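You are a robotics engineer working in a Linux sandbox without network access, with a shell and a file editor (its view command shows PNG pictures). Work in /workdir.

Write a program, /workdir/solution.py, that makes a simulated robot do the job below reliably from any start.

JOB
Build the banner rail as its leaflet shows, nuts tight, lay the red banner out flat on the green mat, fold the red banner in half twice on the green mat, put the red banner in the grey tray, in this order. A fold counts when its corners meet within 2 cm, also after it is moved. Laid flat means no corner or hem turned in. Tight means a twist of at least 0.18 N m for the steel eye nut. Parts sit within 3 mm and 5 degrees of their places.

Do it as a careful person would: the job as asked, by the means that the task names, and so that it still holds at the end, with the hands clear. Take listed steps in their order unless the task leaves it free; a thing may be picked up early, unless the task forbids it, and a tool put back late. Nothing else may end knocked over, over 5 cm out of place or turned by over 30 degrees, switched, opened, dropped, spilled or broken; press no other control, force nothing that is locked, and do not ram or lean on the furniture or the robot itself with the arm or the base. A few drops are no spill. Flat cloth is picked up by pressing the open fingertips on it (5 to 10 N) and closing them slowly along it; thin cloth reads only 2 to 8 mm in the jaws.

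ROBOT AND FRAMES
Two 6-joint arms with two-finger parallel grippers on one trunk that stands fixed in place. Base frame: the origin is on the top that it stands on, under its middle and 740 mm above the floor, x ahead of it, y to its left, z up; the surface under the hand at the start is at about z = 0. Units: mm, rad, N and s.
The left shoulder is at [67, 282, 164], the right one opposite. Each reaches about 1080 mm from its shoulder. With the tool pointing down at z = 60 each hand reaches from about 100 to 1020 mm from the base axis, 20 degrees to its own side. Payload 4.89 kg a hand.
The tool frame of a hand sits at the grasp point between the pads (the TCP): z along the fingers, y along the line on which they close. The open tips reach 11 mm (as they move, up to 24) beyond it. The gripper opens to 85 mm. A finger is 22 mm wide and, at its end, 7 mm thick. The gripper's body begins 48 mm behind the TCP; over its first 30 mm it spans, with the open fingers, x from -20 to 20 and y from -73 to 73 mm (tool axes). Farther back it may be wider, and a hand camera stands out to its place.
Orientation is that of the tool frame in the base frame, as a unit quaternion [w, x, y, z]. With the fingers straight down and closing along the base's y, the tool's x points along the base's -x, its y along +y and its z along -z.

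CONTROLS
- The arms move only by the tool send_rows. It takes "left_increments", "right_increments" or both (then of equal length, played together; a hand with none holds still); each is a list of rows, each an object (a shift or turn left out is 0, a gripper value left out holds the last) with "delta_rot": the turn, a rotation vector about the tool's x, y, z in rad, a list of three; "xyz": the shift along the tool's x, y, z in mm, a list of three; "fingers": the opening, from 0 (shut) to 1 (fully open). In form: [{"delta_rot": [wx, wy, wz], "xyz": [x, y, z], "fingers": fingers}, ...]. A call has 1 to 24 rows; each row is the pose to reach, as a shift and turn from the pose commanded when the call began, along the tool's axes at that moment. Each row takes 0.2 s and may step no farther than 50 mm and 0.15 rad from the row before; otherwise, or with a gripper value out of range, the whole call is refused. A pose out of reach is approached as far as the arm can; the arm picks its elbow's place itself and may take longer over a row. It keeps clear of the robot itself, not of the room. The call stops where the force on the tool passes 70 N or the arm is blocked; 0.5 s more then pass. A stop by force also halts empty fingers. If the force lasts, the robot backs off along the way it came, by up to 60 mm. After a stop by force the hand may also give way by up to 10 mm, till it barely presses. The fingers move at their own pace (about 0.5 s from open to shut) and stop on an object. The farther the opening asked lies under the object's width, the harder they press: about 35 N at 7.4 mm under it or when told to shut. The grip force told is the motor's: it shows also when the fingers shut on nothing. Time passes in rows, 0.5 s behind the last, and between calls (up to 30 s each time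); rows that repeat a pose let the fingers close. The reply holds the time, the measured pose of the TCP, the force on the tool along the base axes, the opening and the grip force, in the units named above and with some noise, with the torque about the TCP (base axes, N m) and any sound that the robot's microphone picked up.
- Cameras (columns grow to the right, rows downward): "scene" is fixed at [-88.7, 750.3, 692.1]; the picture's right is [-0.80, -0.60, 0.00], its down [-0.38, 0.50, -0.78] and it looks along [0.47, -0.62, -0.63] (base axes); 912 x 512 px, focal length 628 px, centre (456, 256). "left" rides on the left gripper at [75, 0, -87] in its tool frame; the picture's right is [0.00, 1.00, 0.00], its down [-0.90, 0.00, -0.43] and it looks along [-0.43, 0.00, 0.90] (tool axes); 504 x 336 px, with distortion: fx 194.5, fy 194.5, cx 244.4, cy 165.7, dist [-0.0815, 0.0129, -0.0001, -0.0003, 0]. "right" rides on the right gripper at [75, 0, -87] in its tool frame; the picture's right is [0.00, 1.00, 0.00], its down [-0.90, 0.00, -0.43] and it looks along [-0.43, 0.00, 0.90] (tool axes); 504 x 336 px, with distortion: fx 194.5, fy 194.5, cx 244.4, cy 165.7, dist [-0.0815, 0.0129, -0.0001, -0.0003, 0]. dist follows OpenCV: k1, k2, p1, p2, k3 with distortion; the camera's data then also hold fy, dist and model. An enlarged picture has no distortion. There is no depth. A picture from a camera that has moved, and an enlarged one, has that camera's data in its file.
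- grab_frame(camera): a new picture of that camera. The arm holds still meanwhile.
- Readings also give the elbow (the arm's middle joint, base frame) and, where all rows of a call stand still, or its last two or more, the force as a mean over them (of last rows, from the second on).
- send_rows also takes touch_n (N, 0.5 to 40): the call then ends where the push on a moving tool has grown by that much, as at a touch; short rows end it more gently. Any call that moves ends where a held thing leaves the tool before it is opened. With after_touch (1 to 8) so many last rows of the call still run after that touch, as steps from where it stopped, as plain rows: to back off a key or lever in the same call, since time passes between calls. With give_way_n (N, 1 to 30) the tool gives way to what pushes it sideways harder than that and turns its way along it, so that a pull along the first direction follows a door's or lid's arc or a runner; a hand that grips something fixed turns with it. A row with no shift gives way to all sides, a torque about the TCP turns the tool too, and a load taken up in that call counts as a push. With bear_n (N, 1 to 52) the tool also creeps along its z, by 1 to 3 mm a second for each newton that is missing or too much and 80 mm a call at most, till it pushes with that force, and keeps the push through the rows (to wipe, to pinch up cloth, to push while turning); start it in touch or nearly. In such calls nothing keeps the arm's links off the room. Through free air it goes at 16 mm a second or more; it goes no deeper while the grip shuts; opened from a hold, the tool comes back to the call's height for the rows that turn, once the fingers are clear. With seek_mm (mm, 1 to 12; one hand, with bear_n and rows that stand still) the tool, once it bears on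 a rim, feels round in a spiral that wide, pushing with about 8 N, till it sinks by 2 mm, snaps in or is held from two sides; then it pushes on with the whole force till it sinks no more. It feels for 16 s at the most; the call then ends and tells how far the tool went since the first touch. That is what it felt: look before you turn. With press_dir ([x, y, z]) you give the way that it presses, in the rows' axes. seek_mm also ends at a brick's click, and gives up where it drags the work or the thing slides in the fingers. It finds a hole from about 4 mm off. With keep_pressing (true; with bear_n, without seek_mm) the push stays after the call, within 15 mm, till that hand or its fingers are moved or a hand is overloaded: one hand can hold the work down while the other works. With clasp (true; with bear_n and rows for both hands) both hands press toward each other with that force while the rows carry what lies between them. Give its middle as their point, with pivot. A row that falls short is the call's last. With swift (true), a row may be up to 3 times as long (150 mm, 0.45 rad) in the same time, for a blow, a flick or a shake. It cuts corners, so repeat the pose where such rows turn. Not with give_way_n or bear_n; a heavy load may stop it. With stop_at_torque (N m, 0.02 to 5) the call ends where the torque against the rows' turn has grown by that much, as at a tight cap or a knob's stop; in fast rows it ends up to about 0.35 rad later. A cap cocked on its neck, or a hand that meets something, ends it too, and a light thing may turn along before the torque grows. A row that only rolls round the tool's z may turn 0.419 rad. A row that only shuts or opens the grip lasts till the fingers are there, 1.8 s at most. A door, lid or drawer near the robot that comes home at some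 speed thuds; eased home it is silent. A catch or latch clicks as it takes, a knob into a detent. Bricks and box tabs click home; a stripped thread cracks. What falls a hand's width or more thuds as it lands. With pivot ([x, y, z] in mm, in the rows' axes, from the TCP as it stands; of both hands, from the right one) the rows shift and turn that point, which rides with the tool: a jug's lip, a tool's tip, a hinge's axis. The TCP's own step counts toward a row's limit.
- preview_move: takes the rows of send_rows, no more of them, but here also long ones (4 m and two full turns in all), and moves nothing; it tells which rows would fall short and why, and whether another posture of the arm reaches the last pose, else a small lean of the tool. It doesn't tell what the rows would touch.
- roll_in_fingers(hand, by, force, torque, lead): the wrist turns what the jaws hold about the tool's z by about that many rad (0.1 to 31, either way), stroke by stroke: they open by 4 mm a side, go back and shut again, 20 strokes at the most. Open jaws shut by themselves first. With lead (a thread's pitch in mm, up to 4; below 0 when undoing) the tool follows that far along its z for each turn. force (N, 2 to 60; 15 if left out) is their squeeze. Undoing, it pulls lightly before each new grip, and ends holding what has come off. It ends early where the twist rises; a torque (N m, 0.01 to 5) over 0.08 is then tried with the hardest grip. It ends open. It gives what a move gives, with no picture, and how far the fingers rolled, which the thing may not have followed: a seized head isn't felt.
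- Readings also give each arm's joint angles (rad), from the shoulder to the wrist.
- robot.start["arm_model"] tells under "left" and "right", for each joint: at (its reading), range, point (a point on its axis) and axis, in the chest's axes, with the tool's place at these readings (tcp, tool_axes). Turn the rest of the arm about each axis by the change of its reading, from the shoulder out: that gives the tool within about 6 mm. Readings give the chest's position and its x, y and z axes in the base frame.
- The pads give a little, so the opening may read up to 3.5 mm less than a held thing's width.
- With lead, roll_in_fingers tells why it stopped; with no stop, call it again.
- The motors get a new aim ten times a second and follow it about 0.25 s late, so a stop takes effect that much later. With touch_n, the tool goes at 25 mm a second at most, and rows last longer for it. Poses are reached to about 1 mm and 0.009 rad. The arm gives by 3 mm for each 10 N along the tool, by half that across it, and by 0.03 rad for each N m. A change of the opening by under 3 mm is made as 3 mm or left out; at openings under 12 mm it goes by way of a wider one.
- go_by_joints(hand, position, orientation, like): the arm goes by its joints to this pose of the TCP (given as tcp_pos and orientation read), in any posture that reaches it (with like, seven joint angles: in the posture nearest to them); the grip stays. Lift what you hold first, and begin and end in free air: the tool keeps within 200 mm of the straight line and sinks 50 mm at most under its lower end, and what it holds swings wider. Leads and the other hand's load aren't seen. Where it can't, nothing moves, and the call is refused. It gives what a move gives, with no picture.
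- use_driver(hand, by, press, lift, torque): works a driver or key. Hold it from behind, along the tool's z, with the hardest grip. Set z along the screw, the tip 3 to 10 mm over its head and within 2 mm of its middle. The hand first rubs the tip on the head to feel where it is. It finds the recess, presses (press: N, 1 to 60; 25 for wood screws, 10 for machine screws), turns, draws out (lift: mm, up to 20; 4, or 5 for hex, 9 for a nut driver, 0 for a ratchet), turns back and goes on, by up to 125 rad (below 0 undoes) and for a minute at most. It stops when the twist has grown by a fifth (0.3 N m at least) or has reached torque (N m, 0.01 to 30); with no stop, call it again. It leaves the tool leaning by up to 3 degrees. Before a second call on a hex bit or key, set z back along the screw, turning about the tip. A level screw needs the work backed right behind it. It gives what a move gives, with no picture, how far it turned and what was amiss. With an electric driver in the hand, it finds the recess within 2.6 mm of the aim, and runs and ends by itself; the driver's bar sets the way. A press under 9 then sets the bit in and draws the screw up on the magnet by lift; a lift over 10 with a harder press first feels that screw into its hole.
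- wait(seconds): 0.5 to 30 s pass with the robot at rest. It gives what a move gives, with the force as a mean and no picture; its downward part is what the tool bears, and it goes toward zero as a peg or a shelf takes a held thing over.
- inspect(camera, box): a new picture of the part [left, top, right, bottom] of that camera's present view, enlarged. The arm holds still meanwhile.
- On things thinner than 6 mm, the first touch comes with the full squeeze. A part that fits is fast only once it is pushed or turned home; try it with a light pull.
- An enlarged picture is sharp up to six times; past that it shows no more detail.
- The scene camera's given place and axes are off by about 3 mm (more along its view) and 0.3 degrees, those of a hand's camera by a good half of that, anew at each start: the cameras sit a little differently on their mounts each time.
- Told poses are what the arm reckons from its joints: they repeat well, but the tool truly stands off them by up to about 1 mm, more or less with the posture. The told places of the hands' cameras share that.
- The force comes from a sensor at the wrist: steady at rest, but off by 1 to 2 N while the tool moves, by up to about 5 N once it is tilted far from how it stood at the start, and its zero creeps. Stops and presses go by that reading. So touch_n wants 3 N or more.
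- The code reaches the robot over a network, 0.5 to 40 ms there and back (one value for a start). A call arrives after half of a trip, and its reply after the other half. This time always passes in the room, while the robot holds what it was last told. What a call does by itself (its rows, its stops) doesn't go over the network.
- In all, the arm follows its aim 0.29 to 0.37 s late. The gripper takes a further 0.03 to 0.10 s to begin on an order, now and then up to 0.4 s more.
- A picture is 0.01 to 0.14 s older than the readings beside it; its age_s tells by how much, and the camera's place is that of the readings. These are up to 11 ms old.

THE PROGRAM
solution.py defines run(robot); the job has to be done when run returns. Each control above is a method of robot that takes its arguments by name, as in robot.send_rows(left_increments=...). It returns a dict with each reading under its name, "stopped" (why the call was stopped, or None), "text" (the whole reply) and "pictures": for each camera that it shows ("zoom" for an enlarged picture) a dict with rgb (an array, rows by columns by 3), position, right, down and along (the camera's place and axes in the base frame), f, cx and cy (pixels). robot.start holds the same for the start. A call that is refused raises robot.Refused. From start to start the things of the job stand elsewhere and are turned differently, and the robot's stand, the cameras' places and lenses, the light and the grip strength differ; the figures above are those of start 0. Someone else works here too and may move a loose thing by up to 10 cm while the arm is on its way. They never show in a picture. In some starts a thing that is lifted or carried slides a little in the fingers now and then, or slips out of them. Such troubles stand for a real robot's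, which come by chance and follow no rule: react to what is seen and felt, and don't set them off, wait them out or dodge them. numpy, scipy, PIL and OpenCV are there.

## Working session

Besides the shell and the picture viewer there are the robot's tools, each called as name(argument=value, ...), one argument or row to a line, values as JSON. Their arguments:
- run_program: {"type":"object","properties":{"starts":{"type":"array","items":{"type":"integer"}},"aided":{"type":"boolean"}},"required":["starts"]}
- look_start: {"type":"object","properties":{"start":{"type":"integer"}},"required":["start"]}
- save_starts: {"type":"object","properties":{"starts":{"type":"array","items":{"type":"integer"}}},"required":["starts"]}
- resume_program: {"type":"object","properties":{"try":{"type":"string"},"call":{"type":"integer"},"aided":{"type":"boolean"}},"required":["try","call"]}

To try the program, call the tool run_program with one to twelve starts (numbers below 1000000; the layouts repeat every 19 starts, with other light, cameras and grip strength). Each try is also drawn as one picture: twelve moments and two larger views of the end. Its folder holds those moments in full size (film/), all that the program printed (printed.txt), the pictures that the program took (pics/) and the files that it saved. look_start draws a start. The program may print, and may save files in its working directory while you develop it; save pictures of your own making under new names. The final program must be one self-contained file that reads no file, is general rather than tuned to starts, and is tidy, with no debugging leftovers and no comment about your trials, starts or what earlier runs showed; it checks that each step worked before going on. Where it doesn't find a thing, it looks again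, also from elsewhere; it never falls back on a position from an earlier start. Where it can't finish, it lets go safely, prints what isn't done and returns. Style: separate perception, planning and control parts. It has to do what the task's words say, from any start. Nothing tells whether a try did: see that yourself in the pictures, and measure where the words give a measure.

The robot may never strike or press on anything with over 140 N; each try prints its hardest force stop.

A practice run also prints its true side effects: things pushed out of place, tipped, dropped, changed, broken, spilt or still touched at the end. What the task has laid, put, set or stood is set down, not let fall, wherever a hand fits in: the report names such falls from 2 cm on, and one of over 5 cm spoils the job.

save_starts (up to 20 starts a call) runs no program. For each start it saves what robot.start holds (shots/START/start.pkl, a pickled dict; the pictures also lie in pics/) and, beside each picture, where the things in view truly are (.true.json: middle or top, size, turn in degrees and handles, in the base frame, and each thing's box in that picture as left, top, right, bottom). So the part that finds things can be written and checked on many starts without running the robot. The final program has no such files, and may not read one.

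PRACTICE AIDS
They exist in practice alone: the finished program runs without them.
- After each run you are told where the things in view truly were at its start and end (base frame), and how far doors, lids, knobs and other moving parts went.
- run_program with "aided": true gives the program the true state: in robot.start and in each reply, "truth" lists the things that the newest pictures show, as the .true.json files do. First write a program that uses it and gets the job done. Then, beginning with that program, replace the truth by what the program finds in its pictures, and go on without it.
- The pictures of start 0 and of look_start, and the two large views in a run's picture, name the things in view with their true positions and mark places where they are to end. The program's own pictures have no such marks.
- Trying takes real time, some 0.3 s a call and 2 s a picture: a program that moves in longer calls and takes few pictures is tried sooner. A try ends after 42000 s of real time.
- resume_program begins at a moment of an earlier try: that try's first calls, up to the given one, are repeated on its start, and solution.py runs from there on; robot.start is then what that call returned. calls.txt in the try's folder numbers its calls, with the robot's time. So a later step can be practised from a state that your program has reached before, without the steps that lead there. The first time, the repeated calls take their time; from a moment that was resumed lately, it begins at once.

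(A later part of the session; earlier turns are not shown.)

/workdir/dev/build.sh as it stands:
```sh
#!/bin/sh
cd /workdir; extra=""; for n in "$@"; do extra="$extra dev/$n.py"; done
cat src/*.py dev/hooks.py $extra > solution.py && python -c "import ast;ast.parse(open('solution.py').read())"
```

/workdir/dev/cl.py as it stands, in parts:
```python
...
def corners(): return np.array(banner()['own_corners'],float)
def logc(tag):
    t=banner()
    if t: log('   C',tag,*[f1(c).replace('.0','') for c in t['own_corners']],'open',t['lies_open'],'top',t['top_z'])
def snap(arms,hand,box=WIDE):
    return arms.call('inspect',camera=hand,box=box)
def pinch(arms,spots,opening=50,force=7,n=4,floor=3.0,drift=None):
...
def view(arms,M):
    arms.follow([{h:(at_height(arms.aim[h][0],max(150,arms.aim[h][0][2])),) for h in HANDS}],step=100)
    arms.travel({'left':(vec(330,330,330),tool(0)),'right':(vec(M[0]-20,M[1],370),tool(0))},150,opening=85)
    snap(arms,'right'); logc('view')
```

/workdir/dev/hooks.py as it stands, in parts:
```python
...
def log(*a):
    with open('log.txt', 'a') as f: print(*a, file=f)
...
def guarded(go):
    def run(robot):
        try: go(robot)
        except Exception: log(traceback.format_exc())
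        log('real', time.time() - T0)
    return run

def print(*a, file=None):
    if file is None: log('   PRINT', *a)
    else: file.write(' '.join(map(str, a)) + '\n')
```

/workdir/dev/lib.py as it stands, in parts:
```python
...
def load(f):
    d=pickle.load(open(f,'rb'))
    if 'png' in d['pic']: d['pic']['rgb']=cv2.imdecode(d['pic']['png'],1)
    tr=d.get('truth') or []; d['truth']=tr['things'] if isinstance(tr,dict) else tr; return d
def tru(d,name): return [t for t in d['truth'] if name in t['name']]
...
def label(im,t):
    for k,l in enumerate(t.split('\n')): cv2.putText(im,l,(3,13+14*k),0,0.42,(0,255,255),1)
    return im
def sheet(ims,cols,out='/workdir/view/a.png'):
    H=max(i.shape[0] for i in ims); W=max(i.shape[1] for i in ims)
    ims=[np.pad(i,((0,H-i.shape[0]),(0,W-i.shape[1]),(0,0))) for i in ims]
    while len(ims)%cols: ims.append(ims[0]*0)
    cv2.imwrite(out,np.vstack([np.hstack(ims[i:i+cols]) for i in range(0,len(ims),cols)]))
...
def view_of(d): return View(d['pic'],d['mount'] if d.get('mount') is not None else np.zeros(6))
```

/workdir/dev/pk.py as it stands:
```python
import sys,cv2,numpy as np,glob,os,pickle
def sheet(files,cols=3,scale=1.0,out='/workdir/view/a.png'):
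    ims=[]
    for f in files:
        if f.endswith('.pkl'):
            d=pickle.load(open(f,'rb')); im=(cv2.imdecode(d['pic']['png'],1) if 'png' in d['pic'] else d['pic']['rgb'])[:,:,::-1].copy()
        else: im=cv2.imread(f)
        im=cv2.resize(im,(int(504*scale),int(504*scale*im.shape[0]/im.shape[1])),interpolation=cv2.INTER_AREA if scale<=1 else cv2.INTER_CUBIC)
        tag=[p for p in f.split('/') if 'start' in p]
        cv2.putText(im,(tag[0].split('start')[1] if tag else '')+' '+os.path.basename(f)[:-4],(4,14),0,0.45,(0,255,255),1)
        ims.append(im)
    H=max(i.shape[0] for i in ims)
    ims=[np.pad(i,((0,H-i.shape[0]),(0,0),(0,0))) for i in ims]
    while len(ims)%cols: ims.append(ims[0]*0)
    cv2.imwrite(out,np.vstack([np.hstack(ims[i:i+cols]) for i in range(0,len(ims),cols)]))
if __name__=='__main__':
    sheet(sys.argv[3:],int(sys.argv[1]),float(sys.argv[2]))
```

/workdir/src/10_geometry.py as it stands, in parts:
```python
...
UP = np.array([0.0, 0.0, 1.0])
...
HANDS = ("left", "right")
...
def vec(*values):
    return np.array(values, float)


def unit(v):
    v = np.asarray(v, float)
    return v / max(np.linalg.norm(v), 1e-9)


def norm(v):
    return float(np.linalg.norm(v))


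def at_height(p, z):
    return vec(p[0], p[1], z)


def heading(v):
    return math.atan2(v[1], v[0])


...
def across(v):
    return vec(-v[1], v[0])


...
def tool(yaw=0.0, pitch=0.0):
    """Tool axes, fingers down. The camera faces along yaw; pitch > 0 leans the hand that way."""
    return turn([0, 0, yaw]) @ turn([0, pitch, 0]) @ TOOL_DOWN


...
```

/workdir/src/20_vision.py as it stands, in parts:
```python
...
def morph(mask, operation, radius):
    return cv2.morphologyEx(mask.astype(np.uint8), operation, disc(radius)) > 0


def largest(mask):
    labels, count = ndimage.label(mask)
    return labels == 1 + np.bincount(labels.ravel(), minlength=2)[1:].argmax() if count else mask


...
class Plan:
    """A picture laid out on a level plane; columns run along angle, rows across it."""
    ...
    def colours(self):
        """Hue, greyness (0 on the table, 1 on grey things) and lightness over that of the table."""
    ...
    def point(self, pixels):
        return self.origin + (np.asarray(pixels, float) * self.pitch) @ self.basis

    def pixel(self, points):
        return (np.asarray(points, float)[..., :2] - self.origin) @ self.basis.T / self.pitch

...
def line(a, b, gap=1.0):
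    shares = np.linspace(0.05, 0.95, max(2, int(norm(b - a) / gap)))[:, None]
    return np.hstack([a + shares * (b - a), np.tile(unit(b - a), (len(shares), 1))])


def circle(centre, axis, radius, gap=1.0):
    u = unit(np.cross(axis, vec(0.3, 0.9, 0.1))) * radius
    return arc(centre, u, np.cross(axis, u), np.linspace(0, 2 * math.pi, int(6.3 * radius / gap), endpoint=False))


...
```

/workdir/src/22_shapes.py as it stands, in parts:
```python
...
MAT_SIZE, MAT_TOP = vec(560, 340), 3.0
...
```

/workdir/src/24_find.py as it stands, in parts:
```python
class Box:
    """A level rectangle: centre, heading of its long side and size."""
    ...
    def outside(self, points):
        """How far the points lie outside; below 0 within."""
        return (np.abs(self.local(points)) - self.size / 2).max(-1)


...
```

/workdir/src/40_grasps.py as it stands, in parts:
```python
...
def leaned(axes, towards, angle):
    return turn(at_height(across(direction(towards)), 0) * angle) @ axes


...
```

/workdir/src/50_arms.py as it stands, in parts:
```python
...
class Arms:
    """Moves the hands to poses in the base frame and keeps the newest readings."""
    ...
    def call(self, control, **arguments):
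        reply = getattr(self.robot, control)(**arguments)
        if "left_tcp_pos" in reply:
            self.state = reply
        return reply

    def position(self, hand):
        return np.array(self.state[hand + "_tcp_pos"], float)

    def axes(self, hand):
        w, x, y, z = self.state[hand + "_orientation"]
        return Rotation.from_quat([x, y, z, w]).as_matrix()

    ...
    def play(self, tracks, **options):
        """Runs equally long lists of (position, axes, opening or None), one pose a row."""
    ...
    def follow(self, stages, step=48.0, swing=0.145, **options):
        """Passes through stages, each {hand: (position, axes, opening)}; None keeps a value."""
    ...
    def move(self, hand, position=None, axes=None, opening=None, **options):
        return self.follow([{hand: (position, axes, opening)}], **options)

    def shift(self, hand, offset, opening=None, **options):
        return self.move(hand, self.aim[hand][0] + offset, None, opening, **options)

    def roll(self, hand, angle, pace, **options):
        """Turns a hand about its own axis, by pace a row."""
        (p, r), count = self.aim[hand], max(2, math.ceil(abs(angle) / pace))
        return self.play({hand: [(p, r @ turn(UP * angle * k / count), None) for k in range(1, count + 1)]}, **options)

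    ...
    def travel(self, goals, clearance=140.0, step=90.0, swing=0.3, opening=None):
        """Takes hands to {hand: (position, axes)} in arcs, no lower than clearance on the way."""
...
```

View /workdir/view/a.png

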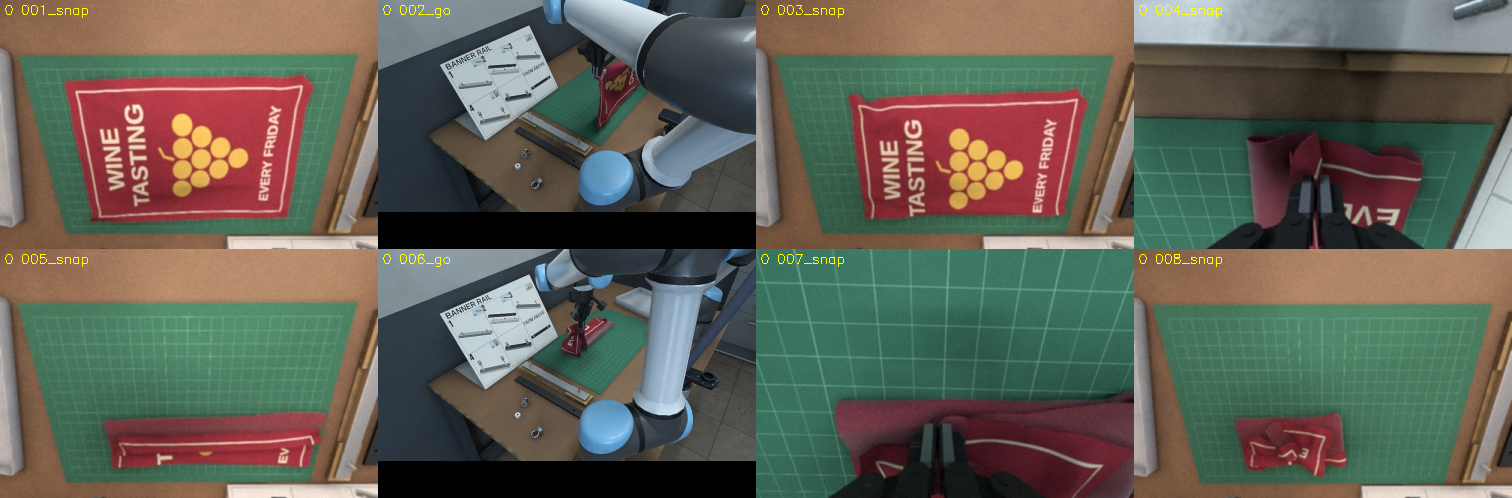

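```bash
cd /workdir && cat >> dev/cl.py <<'E'
CAM_AT=vec(75,0,-87); CAM_ALONG=vec(-0.43,0,0.903)
def aimcam(arms,h,P,dist,yaw,pitch):
    R=tool(yaw,pitch); arms.travel({h:(np.array(P,float)-R@unit(vec(-0.6,0,0.8))*0-R@unit(vec(-0.2,0,0.98))*dist-R@CAM_AT,R)},120)
def zoomat(arms,h,P,half):
    R=arms.axes(h); d=R.T@(np.array(P,float)-arms.position(h))-CAM_AT
    z=d@CAM_ALONG; u=244.4+194.5*d[1]/z; v=165.7+194.5*(d@vec(-0.903,0,-0.43))/z; w=194.5*half/z
    return snap(arms,h,[u-1.5*w,v-w,u+1.5*w,v+w])
E
cat > dev/c4.py <<'E'
def go(robot):
    arms=Arms(robot); M=vec(372,-100)
    snap(arms,'right'); C=corners()
    for c in C: zoomat(arms,'right',c,45)
    arms.travel({'right':(vec(520,-500,300),tool(0))},200)
    aimcam(arms,'left',C[1],220,-math.pi/2,-0.7); zoomat(arms,'left',C[1],40)
    aimcam(arms,'left',C[1],220,math.pi,-0.7); zoomat(arms,'left',C[1],40)
    arms.travel({'left':(vec(330,330,330),tool(0))},200)
    aimcam(arms,'right',C[3],220,math.pi/2,-0.7); zoomat(arms,'right',C[3],40)
    aimcam(arms,'right',C[3],220,math.pi,-0.7); zoomat(arms,'right',C[3],40)
    p=C[3][:2]+vec(-6,6)
    arms.travel({'right':(at_height(p,70),tool(0))},100,opening=0); arms.move('right',at_height(p,20),touch_n=4); logc('poked'); arms.shift('right',UP*50); logc('after')
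    arms.call('wait',seconds=1); logc('after')
    aimcam(arms,'right',C[3],220,math.pi/2,-0.7); zoomat(arms,'right',C[3],40)
run=guarded(go)
E
dev/build.sh cl c4
```

```text
(no output)
```

resume_program(
  try="006_start0",
  call=42,
  aided=true,
)

```text
start 0: the program ran to its end; ended at 97 s after 21 calls; force stops 0; side effects: none; picture: runs/020_start0/film.png
truly, at the start (base frame, mm): black clamp strip middle [348.0, 297.0, 5.0], turned 1.0 degrees; white nylon spacer middle [368.0, 423.0, 5.0], turned 15.0 degrees; steel eye nut middle [274.0, 437.0, 8.0], turned 161.0 degrees; steel eye nut middle [389.0, 364.0, 8.0], turned 29.0 degrees; red banner middle [347.0, -36.0, 23.0], its own corners [[218.0, -102.0, 4.0], [331.0, -54.0, 4.0], [498.0, -105.0, 4.0], [369.0, 24.0, 39.0]], 24% lying open; green mat top [372.0, -100.0, 3.0], turned -90.0 degrees; grey tray top [327.0, -535.0, 4.0], turned -103.0 degrees; banner rail leaflet middle [644.0, 200.0, 133.0], turned -90.0 degrees; banner rail middle [372.0, 235.0, 29.0], turned 0.0 degrees
truly, at the end (base frame, mm): black clamp strip middle [348.0, 297.0, 5.0], turned 1.0 degrees; white nylon spacer middle [121.0, 293.0, 5.0], turned 81.0 degrees; white nylon spacer middle [368.0, 423.0, 5.0], turned 15.0 degrees; steel eye nut middle [274.0, 437.0, 8.0], turned 161.0 degrees; steel eye nut middle [389.0, 364.0, 8.0], turned 29.0 degrees; red banner middle [370.0, -99.0, 5.0], its own corners [[498.0, 119.0, 6.0], [239.0, 100.0, 4.0], [240.0, -310.0, 8.0], [507.0, -314.0, 17.0]], 97% lying open; green mat top [372.0, -100.0, 3.0], turned -90.0 degrees; grey tray middle [327.0, -535.0, 18.0], turned -103.0 degrees; banner rail middle [372.0, 235.0, 29.0], turned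 0.0 degrees; banner rail leaflet middle [644.0, 200.0, 133.0], turned -90.0 degrees
```

```bash
cd /workdir; grep -E "bear_n|   C |STOP|Error|real" runs/020_start0/log.txt | cut -c1-170; python dev/pk.py 3 0.9 $(ls runs/020_start0/*.pkl | tail -n +2)
```

```text
14 86.5 aimcam<go  r(549.8,-317.1,142.2) F(0.5,-0.8,3.2) T-0.13 j2.88 w85.2 STOP the arm was blocked; the commanded pose is no
17 92.2 go<run touch_n=4 r(494.3,-306.6,28.3) F(0.2,0.0,2.2) T-0.01 j-0.05 w0.0 STOP the force on the tool changed by as much as w
   C poked (498,119,6) (239,100,4) (240,-310,8) (511,-314,5) open 0.97 top 17.0
   C after (498,119,6) (239,100,4) (240,-310,8) (507,-314,17) open 0.97 top 17.0
   C after (498,119,6) (239,100,4) (240,-310,8) (507,-314,17) open 0.97 top 17.0
real 89.89821410179138
```

View /workdir/view/a.png

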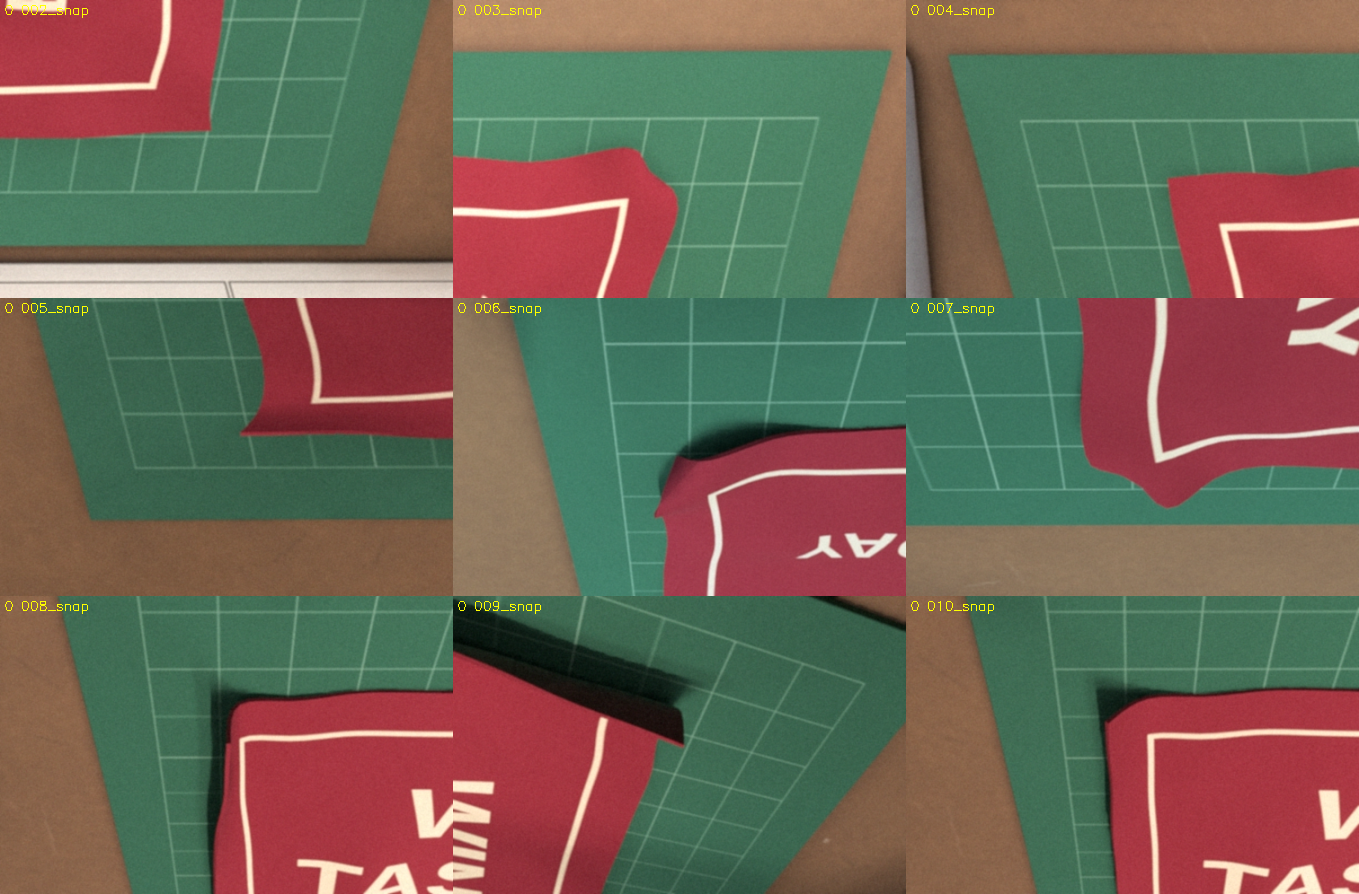

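```bash
cd /workdir
cat >> dev/cl.py <<'E'
def unpinch(arms,hs,opening=50,force=5,floor=3.0):
    tr={}
    for h in hs:
        p,r=arms.aim[h]
        tr[h]=[(p,r,None)]*4+[(p,r,opening*k/3) for k in (1,2,3)]+[(p,r,opening)]
    arms.play(tr,bear_n=force); logc('unpinched')
    arms.follow([{h:(arms.position(h)+UP*70,) for h in hs}])
def drape(arms,A,B,go_dir,half,end,W=50,inset=14,lean=0.0,tilt=0.6,force=7):
    u=unit(A-B)
    R={'left':leaned(tool(heading(-u)),heading(u),lean),'right':leaned(tool(heading(u)),heading(-u),lean)}
    tip={'left':A-u*inset,'right':B+u*inset}
    pinch(arms,{h:(tip[h]-R[h][:2,2]*22,R[h]) for h in HANDS},W,force,n=3); logc('pinched')
    def both(x,z,t=0):
        out={}
        for h in HANDS:
            r=leaned(R[h],heading(go_dir),t); out[h]=(at_height(tip[h]+go_dir*x,z)-r[:,2]*24,r)
        return out
    arms.follow([both(0,60)],step=20); logc('tent')
    for h in HANDS: snap(arms,h,[60,0,440,250])
    arms.follow([both(0,half*0.8),both(end-half,half)],step=30); logc('hang'); arms.call('grab_frame',camera='scene')
    arms.follow([both(end-half-15,half-15),both(end-half*0.55,half*0.5,tilt/2),both(end-20,10,tilt)],step=30); logc('laid')
    arms.follow([{h:(None,None,18) for h in HANDS},{h:(arms.aim[h][0]-60*arms.aim[h][1][:,2],) for h in HANDS}])
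E
cat > dev/c5.py <<'E'
def go(robot):
    arms=Arms(robot); M=vec(372,-100); ex=vec(1,0); ey=vec(0,1)
    snap(arms,'right'); C=corners()
    pinch(arms,{'left':(vec(498-10,119-42),tool(0)),'right':(vec(507-12,-313+42),tool(0))},46,n=3); logc('pinched')
    d=arms.aim['left'][0][1]-arms.aim['right'][0][1]
    def both(x,z,y=M[1]+10,d=d): return {'left':(vec(M[0]+x,y+d/2,z),),'right':(vec(M[0]+x,y-d/2,z),)}
    arms.follow([both(-20,220,M[1]),both(-110,315)],step=40); logc('hang'); arms.call('grab_frame',camera='scene')
    arms.follow([both(-135,285),both(-70,215),both(30,115),both(115,45),both(125,33)],step=40); logc('laid')
    unpinch(arms,HANDS,50); view(arms,M)
    C=corners()[:,:2]; fl,nl,nr,fr=C; nl=nl+vec(0,18); u=unit(fl+nl-fr-nr); n=-across(u)
    arms.travel({'right':(vec(260,-150,200),tool(0)),'left':(vec(480,60,200),tool(-2.2))},200)
    drape(arms,(fl+fr)/2,(nl+nr)/2,-u,217,110,lean=0.1); view(arms,M)
    C=corners()[:,:2]; A=C.mean(0)+u*5; B=A-u*205
    drape(arms,A,B,n,135,70,lean=0.2,W=56); view(arms,M)
run=guarded(go)
E
dev/build.sh cl c5
```

```text
(no output)
```

resume_program(
  try="006_start0",
  call=42,
  aided=true,
)

```text
start 0: the program ran to its end; ended at 140 s after 39 calls; force stops 0; side effects: none; picture: runs/021_start0/film.png
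truly, at the start (base frame, mm): black clamp strip middle [348.0, 297.0, 5.0], turned 1.0 degrees; white nylon spacer middle [368.0, 423.0, 5.0], turned 15.0 degrees; steel eye nut middle [274.0, 437.0, 8.0], turned 161.0 degrees; steel eye nut middle [389.0, 364.0, 8.0], turned 29.0 degrees; red banner middle [347.0, -36.0, 23.0], its own corners [[218.0, -102.0, 4.0], [331.0, -54.0, 4.0], [498.0, -105.0, 4.0], [369.0, 24.0, 39.0]], 24% lying open; green mat top [372.0, -100.0, 3.0], turned -90.0 degrees; grey tray top [327.0, -535.0, 4.0], turned -103.0 degrees; banner rail leaflet middle [644.0, 200.0, 133.0], turned -90.0 degrees; banner rail middle [372.0, 235.0, 29.0], turned 0.0 degrees
truly, at the end (base frame, mm): black clamp strip middle [348.0, 297.0, 5.0], turned 1.0 degrees; white nylon spacer middle [121.0, 293.0, 5.0], turned 81.0 degrees; white nylon spacer middle [368.0, 423.0, 5.0], turned 15.0 degrees; steel eye nut middle [274.0, 437.0, 8.0], turned 161.0 degrees; steel eye nut middle [389.0, 364.0, 8.0], turned 29.0 degrees; red banner middle [372.0, -93.0, 17.0], its own corners [[318.0, 4.0, 18.0], [323.0, 5.0, 4.0], [289.0, -35.0, 4.0], [397.0, -44.0, 4.0]], 27% lying open; green mat top [372.0, -100.0, 3.0], turned -90.0 degrees; grey tray top [327.0, -535.0, 4.0], turned -103.0 degrees; banner rail middle [372.0, 235.0, 29.0], turned 0.0 degrees; banner rail leaflet middle [644.0, 200.0, 133.0], turned -90.0 degrees
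```

```bash
cd /workdir; grep -E "bear_n|   C |STOP|Error|Mishap|real" runs/021_start0/log.txt | cut -c1-170; python dev/pk.py 4 0.75 $(ls runs/021_start0/*.pkl | tail -n +2)
```

```text
3 81.5 pinch<go bear_n=7 l(487.5,75.5,28.9) F(0.6,-7.3,6.6) T0.02 j0.43 w7.2 r(493.8,-267.6,29.1) F(-0.3,6.9,6.7) T-0.03 j0.03 w2.4 
   C pinched (501,83,11) (239,100,4) (246,-313,7) (495,-277,24) open 0.92 top 44.0
   C hang (276,86,270) (205,109,73) (191,-302,74) (265,-271,285) open 0.32 top 305.0
   C laid (511,97,4) (253,105,4) (246,-308,7) (506,-276,11) open 0.96 top 24.0
8 91.3 unpinch<go bear_n=5 l(497.3,82.1,25.7) F(0.2,-2.8,2.3) T0.01 j0.41 w50.4 r(496.4,-261.5,25.4) F(0.3,2.4,1.1) T0.01 j0.05 w50.4 
   C unpinched (511,123,4) (253,104,4) (246,-308,7) (509,-299,12) open 1.0 top 12.0
   C view (511,122,5) (253,104,4) (245,-308,7) (509,-303,18) open 1.0 top 18.0
15 103.4 pinch<drape bear_n=7 l(498.0,-91.1,29.8) F(0.3,-0.6,6.5) T-0.01 j-2.49 w2.8 r(261.5,-92.2,28.9) F(-0.4,-0.4,5.8) T0.04 j0.69 w2.4 
   C pinched (521,90,6) (263,85,4) (243,-284,7) (508,-280,18) open 0.88 top 47.0
   C tent (518,78,6) (262,70,4) (243,-269,7) (507,-266,18) open 0.82 top 77.0
   C hang (518,1,23) (255,-1,25) (241,-6,21) (502,-13,20) open 0.08 top 234.0
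   C laid (508,39,4) (264,20,4) (239,11,4) (511,16,4) open 0.41 top 72.0
   C view (510,40,4) (264,20,4) (240,11,4) (511,17,4) open 0.51 top 28.0
28 128.0 pinch<drape bear_n=7 l(381.9,15.7,30.0) F(1.9,0.1,6.1) T-0.03 j-1.02 w2.8 r(378.7,-167.0,30.0) F(0.2,0.4,7.2) T-0.03 j-1.35 w4.0 
   C pinched (490,39,4) (284,13,4) (243,-6,4) (497,14,4) open 0.44 top 54.0
   C tent (477,34,4) (301,8,4) (259,-9,4) (483,8,4) open 0.39 top 81.0
   C hang (305,19,16) (317,-3,29) (291,-33,4) (392,-49,4) open 0.14 top 154.0
   C laid (319,4,20) (322,5,4) (289,-35,4) (397,-44,4) open 0.26 top 42.0
   C view (318,4,18) (323,5,4) (289,-35,4) (397,-44,4) open 0.27 top 39.0
real 493.9157428741455
```

View /workdir/view/a.png

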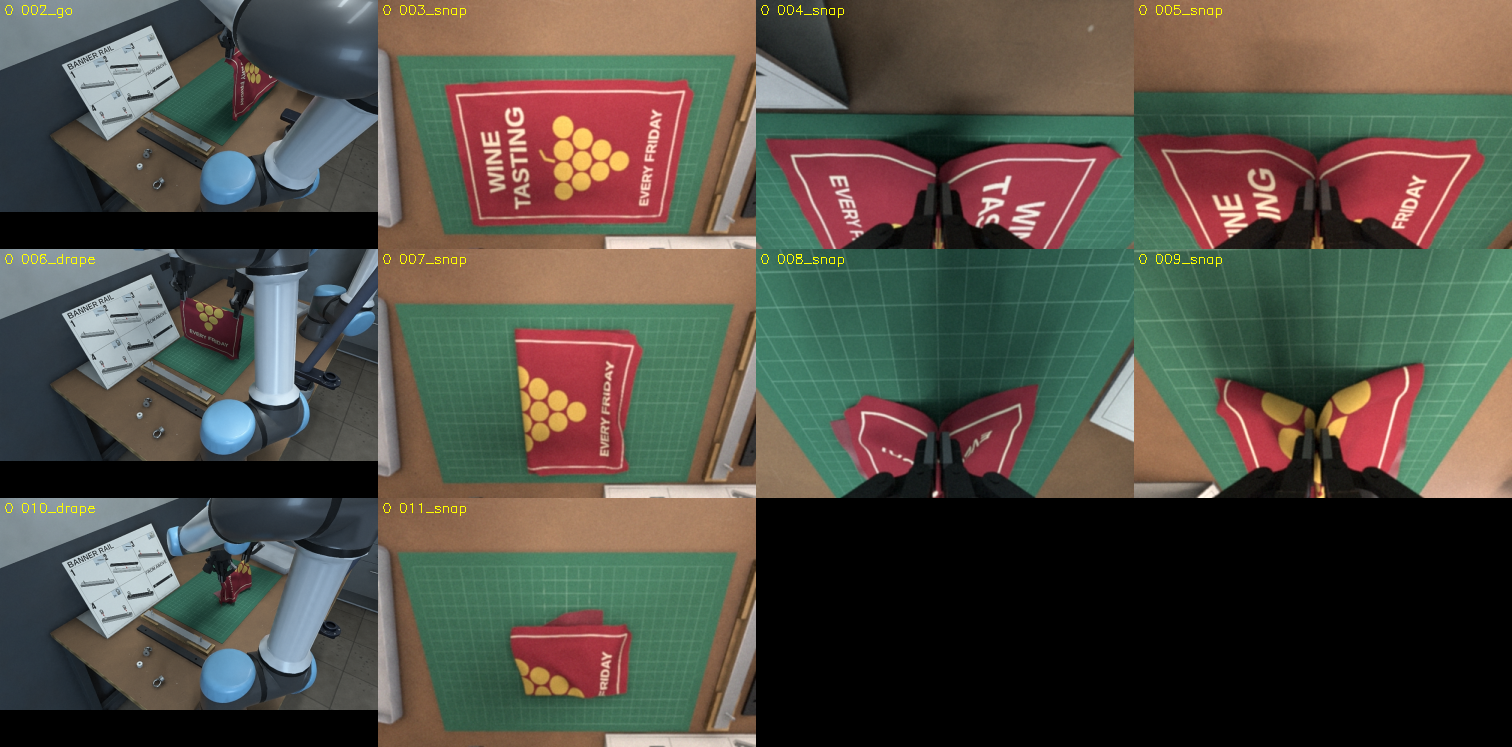

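```bash
cd /workdir
cat > src/30_banner.py <<'E'

# ======================================================================================
# Perception: the banner
# ======================================================================================

BANNER_SIZE, BANNER_TOP = vec(434, 270), 4.5
OUTLINE_STEP = 2.0

# A place where the outline juts out: its angle, the way into the cloth, the directions of the two
# edges that meet there, and whether these are straight and meet in a point.
Tip = namedtuple("Tip", "xy angle inward legs crisp")


def redness(rgb):
    logs = np.log(rgb.astype(np.float32) + 4)
    return logs[..., 0] - logs[..., 1]


def fit_line(points):
    """A point on the best line, its direction from the first point to the last, and the worst miss."""
    middle = points.mean(0)
    along = np.linalg.svd(points - middle, full_matrices=False)[2][0]
    along = along * np.sign(along @ (points[-1] - points[0]))
    return middle, along, float(np.abs((points - middle) @ across(along)).max())


def meet(a, u, b, v):
    return a + u * ((b - a) @ across(v)) / (u @ across(v))


class Cloth:
    """The banner seen from above: its mask in a plan and its outline, counterclockwise."""

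    def __init__(self, plan, mask):
        self.plan, self.mask = plan, mask
        self.area, self.centre = mask.sum() * plan.pitch ** 2, plan.xy[mask].mean(0)
        self.cut_off = bool((morph(mask, cv2.MORPH_DILATE, 2) & ~np.pad(plan.seen[1:-1, 1:-1], 1)).any())
        self.depths = (ndimage.distance_transform_edt(mask) - ndimage.distance_transform_edt(~mask)) * plan.pitch
        ring = max(cv2.findContours(mask.astype(np.uint8), cv2.RETR_EXTERNAL, cv2.CHAIN_APPROX_NONE)[0], key=len)
        ring = ndimage.gaussian_filter1d(plan.point(ring[::-1, 0]), 1.0, axis=0, mode="wrap")
        lengths = np.r_[0, np.cumsum(np.linalg.norm(np.diff(ring, axis=0), axis=1))]
        marks = np.arange(0, lengths[-1], OUTLINE_STEP)
        self.outline = np.stack([np.interp(marks, lengths, ring[:, k]) for k in (0, 1)], 1)

    def depth(self, points):
        """How far the points lie within the outline; below 0 outside."""
        pixels = self.plan.pixel(np.atleast_2d(points))
        return ndimage.map_coordinates(self.depths, pixels.T[::-1], order=1, mode="nearest")

    def stretch(self, index, start, end):
        """The outline from start to end millimetres on from a point of it."""
        steps = np.arange(start, end + np.sign(end - start), np.sign(end - start) * OUTLINE_STEP) / OUTLINE_STEP
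        return self.outline[(index + steps.astype(int)) % len(self.outline)]

    def tips(self):
        back, ahead = (np.roll(self.outline, shift, 0) - self.outline for shift in (20, -20))
        angles = (np.arctan2(back[:, 1], back[:, 0]) - np.arctan2(ahead[:, 1], ahead[:, 0])) % (2 * math.pi)
        tips = []
        for index in np.flatnonzero((angles == ndimage.minimum_filter1d(angles, 37, mode="wrap")) & (angles < 2.5)):
            xy = self.outline[index]
            (a, u, miss_a), (b, v, miss_b) = (fit_line(self.stretch(index, s * 14, s * 70)) for s in (1, -1))
            angle = (heading(v) - heading(u)) % (2 * math.pi)
            crisp = max(miss_a, miss_b) < 3 and 0.4 < angle < 2.6 and norm(meet(a, u, b, v) - xy) < 14
            near = self.plan.xy[self.mask & (np.linalg.norm(self.plan.xy - xy, axis=-1) < 60)]
            tips.append(Tip(meet(a, u, b, v) if crisp and angle > 1.2 else xy, angle if crisp else angles[index],
                            unit(near.mean(0) - xy), (u, v), crisp))
        return tips


def find_cloth(view, mat, centre, half, pitch=1.5, z=BANNER_TOP):
    """The banner within half of centre, or None."""
    plan = Plan(view, centre, half, z, pitch)
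    red = plan.seen & (plan.colours()[0] > 0.3)
    on_mat = plan.seen & (mat.outside(plan.xy) < -4) & (redness(cv2.GaussianBlur(plan.rgb, (0, 0), 0.7)) > -0.1)
    mask = morph(red, cv2.MORPH_CLOSE, 4 / pitch) | (on_mat & morph(red, cv2.MORPH_DILATE, 30 / pitch))
    mask = largest(ndimage.binary_fill_holes(morph(mask, cv2.MORPH_OPEN, 1)))
    return Cloth(plan, mask) if mask.sum() * pitch ** 2 > 600 else None
E
cat > dev/tc1.py <<'E'
exec(open('/workdir/dev/lib.py').read())
def matof(d):
    t=tru(d,'green mat')[0]; return Box(t['top'][:2],math.pi/2,MAT_SIZE)
def paint(c,d=None,k=0.7):
    im=c.plan.rgb[:,:,::-1].copy(); P=lambda p:tuple(int(round(v)) for v in c.plan.pixel(p))
    for p in c.outline: cv2.circle(im,P(p),0,(255,255,0),-1)
    for t in c.tips():
        cv2.circle(im,P(t.xy),5,(0,255,0) if t.crisp else (255,0,255),2); cv2.line(im,P(t.xy),P(t.xy+t.inward*30),(255,255,255),1)
    if d and tru(d,'red banner'):
        for q in tru(d,'red banner')[0]['own_corners']: cv2.drawMarker(im,P(np.array(q[:2])),(0,0,0),cv2.MARKER_CROSS,10,2)
    return im
def upright(im,k=0.8): return cv2.resize(np.ascontiguousarray(im.transpose(1,0,2)[::-1,::-1]),None,fx=k,fy=k,interpolation=cv2.INTER_AREA)
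if __name__=='__main__':
    ims=[]
    for f in sys.argv[2:]:
        d=load(f); mat=matof(d); t0=time.time(); c=find_cloth(view_of(d),mat,mat.xy,vec(200,340))
        if c: ims.append(label(upright(paint(c,d)),f.split('/')[-2][:3]+f.split('start')[1][:-4]+' %.2f %s'%(c.area/BANNER_SIZE.prod(),'cut' if c.cut_off else '')))
    print(time.time()-t0); sheet(ims,int(sys.argv[1]))
E
python dev/tc1.py 4 runs/005_start*/*diag.pkl runs/006_start*/*diag.pkl runs/006_start0/*flat*.pkl runs/006_start[0-5]/001_pile.pkl runs/021_start0/003_snap.pkl
```

```text
0.07333993911743164
```

View /workdir/view/a.png

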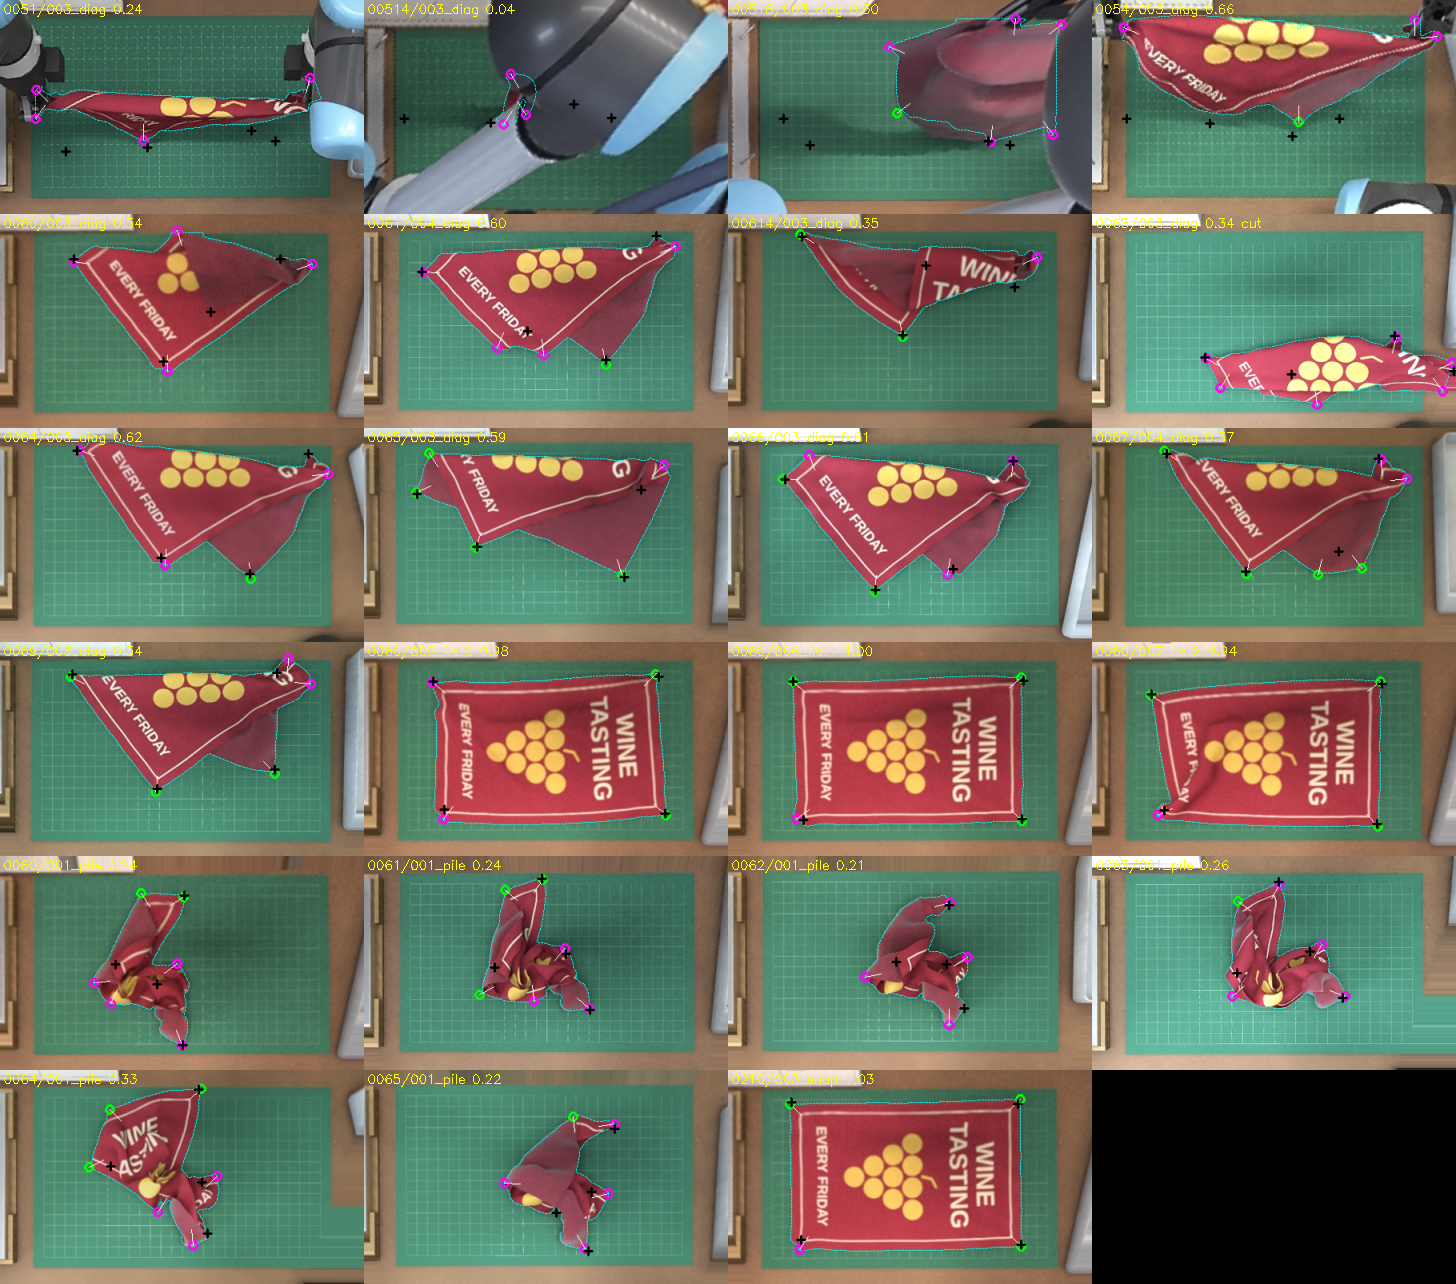

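```bash
cd /workdir && python - <<'E'
import re
s=open('src/30_banner.py').read()
s=s.replace('''# A place where the outline juts out: its angle, the way into the cloth, the directions of the two
# edges that meet there, and whether these are straight and meet in a point.
Tip = namedtuple("Tip", "xy angle inward legs crisp")''','''# A place where the outline juts out: its angle, the way into the cloth and the directions of the two
# edges there. If these are straight and square, xy is where they meet, and gap how far the cloth stays from it.
Tip = namedtuple("Tip", "xy angle inward legs square gap")''')
a=s.index("            (a, u, miss_a)"); b=s.index("        return tips")
s=s[:a]+'''            (a, u, miss_a), (b, v, miss_b) = (fit_line(self.stretch(index, s * 24, s * 90)) for s in (1, -1))
            angle = (heading(v) - heading(u)) % (2 * math.pi)
            if max(miss_a, miss_b) < 5 and abs(angle - math.pi / 2) < 0.4 and norm(meet(a, u, b, v) - xy) < 34:
                xy = meet(a, u, b, v)
                tips.append(Tip(xy, angle, unit(u + v), (u, v), True, np.linalg.norm(self.outline - xy, axis=1).min()))
            else:
                near = self.plan.xy[self.mask & (np.linalg.norm(self.plan.xy - xy, axis=-1) < 70)]
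                tips.append(Tip(xy, angles[index], unit(near.mean(0) - xy), (u, v), False, 0.0))
'''+s[b:]
open('src/30_banner.py','w').write(s)
s=open('dev/tc1.py').read().replace('t.crisp','t.square'); open('dev/tc1.py','w').write(s)
E
cat > /tmp/m.py <<'E'
__name__='x'
exec(open('/workdir/dev/tc1.py').read())
for f in ['runs/021_start0/003_snap.pkl','runs/006_start0/006_flat1.pkl','runs/006_start0/005_flat0.pkl']:
    d=load(f); mat=matof(d); c=find_cloth(view_of(d),mat,mat.xy,vec(200,340),1.0)
    T=c.tips(); print([(t.xy.round(),t.square,round(t.gap,1)) for t in T]); print([round(norm(a.xy-b.xy)) for a,b in zip(T,T[1:]+T[:1])],tru(d,'red banner')[0]['own_corners'])
    r=redness(c.plan.rgb); i,j=c.plan.pixel(c.centre).astype(int)[::-1]
    print(c.mask[i-150].sum(),c.mask[i].sum(),c.mask[i+150].sum(),c.mask[:,j-100].sum(),c.mask[:,j+100].sum())
    row=np.flatnonzero(c.mask[i-60]); print(r[i-60,row[0]-4:row[0]+26].round(1))
E
python /tmp/m.py; grep -h stretch runs/006_start[0147]/log.txt | head -24 | tr '\n' ';'
```

```text
[(array([ 518., -307.]), True, np.float64(4.7)), (array([509., 124.]), True, np.float64(2.2)), (array([238., 124.]), True, np.float64(12.2)), (array([ 242., -308.]), True, np.float64(1.0))]
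[431, 271, 433, 276] [[511.0, 122.0, 5.0], [253.0, 104.0, 4.0], [245.0, -308.0, 7.0], [509.0, -303.0, 18.0]]
280 277 275 433 432
[-0.5 -0.5 -0.4 -0.2  0.   0.4  0.7  0.9  1.   1.   1.   1.   1.1  1.1  1.1  1.1  1.   1.   1.   0.9  0.6  0.4  0.2  0.2  0.4  0.6  0.9  1.   1.1  1.1]
[(array([ 506., -309.]), True, np.float64(1.6)), (array([498., 119.]), True, np.float64(3.2)), (array([227., 112.]), True, np.float64(10.1)), (array([ 237., -310.]), True, np.float64(1.2))]
[428, 271, 423, 269] [[498.0, 119.0, 6.0], [239.0, 100.0, 4.0], [240.0, -310.0, 8.0], [499.0, -313.0, 23.0]]
275 273 269 426 430
[-0.5 -0.5 -0.4 -0.3 -0.1  0.2  0.5  0.8  1.   1.1  1.1  1.1  1.1  1.1  1.   1.1  1.1  1.1  1.1  1.   0.8  0.5  0.3  0.2  0.3  0.5  0.8  0.9  1.   1. ]
[(array([ 512., -306.]), True, np.float64(1.3)), (array([500., 104.]), True, np.float64(2.5)), (array([237., 110.]), True, np.float64(16.7)), (array([ 249., -324.]), True, np.float64(0.6))]
[410, 263, 435, 264] [[498.0, 111.0, 10.0], [258.0, 90.0, 4.0], [251.0, -324.0, 8.0], [507.0, -312.0, 21.0]]
272 271 266 436 417
[-0.5 -0.5 -0.4 -0.2  0.1  0.4  0.7  0.9  1.   1.1  1.1  1.1  1.1  1.1  1.1  1.1  1.1  1.   0.9  0.7  0.5  0.3  0.2  0.3  0.5  0.8  1.   1.   1.1  1.1]
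stretch 380 0.6;stretch 404 1.4;stretch 414 2.0;stretch 321 0.1;stretch 344 0.6;stretch 368 0.3;stretch 381 1.1;stretch 380 0.7;stretch 403 1.8;stretch 319 -0.0;stretch 343 0.7;stretch 366 1.5;stretch 376 3.4;stretch 380 0.5;stretch 403 1.0;stretch 427 2.6;stretch 327 0.2;stretch 350 0.3;stretch 375 0.2;stretch 381 0.5;stretch 379 0.6;stretch 402 1.5;stretch 412 2.0;stretch 319 1.7;
```

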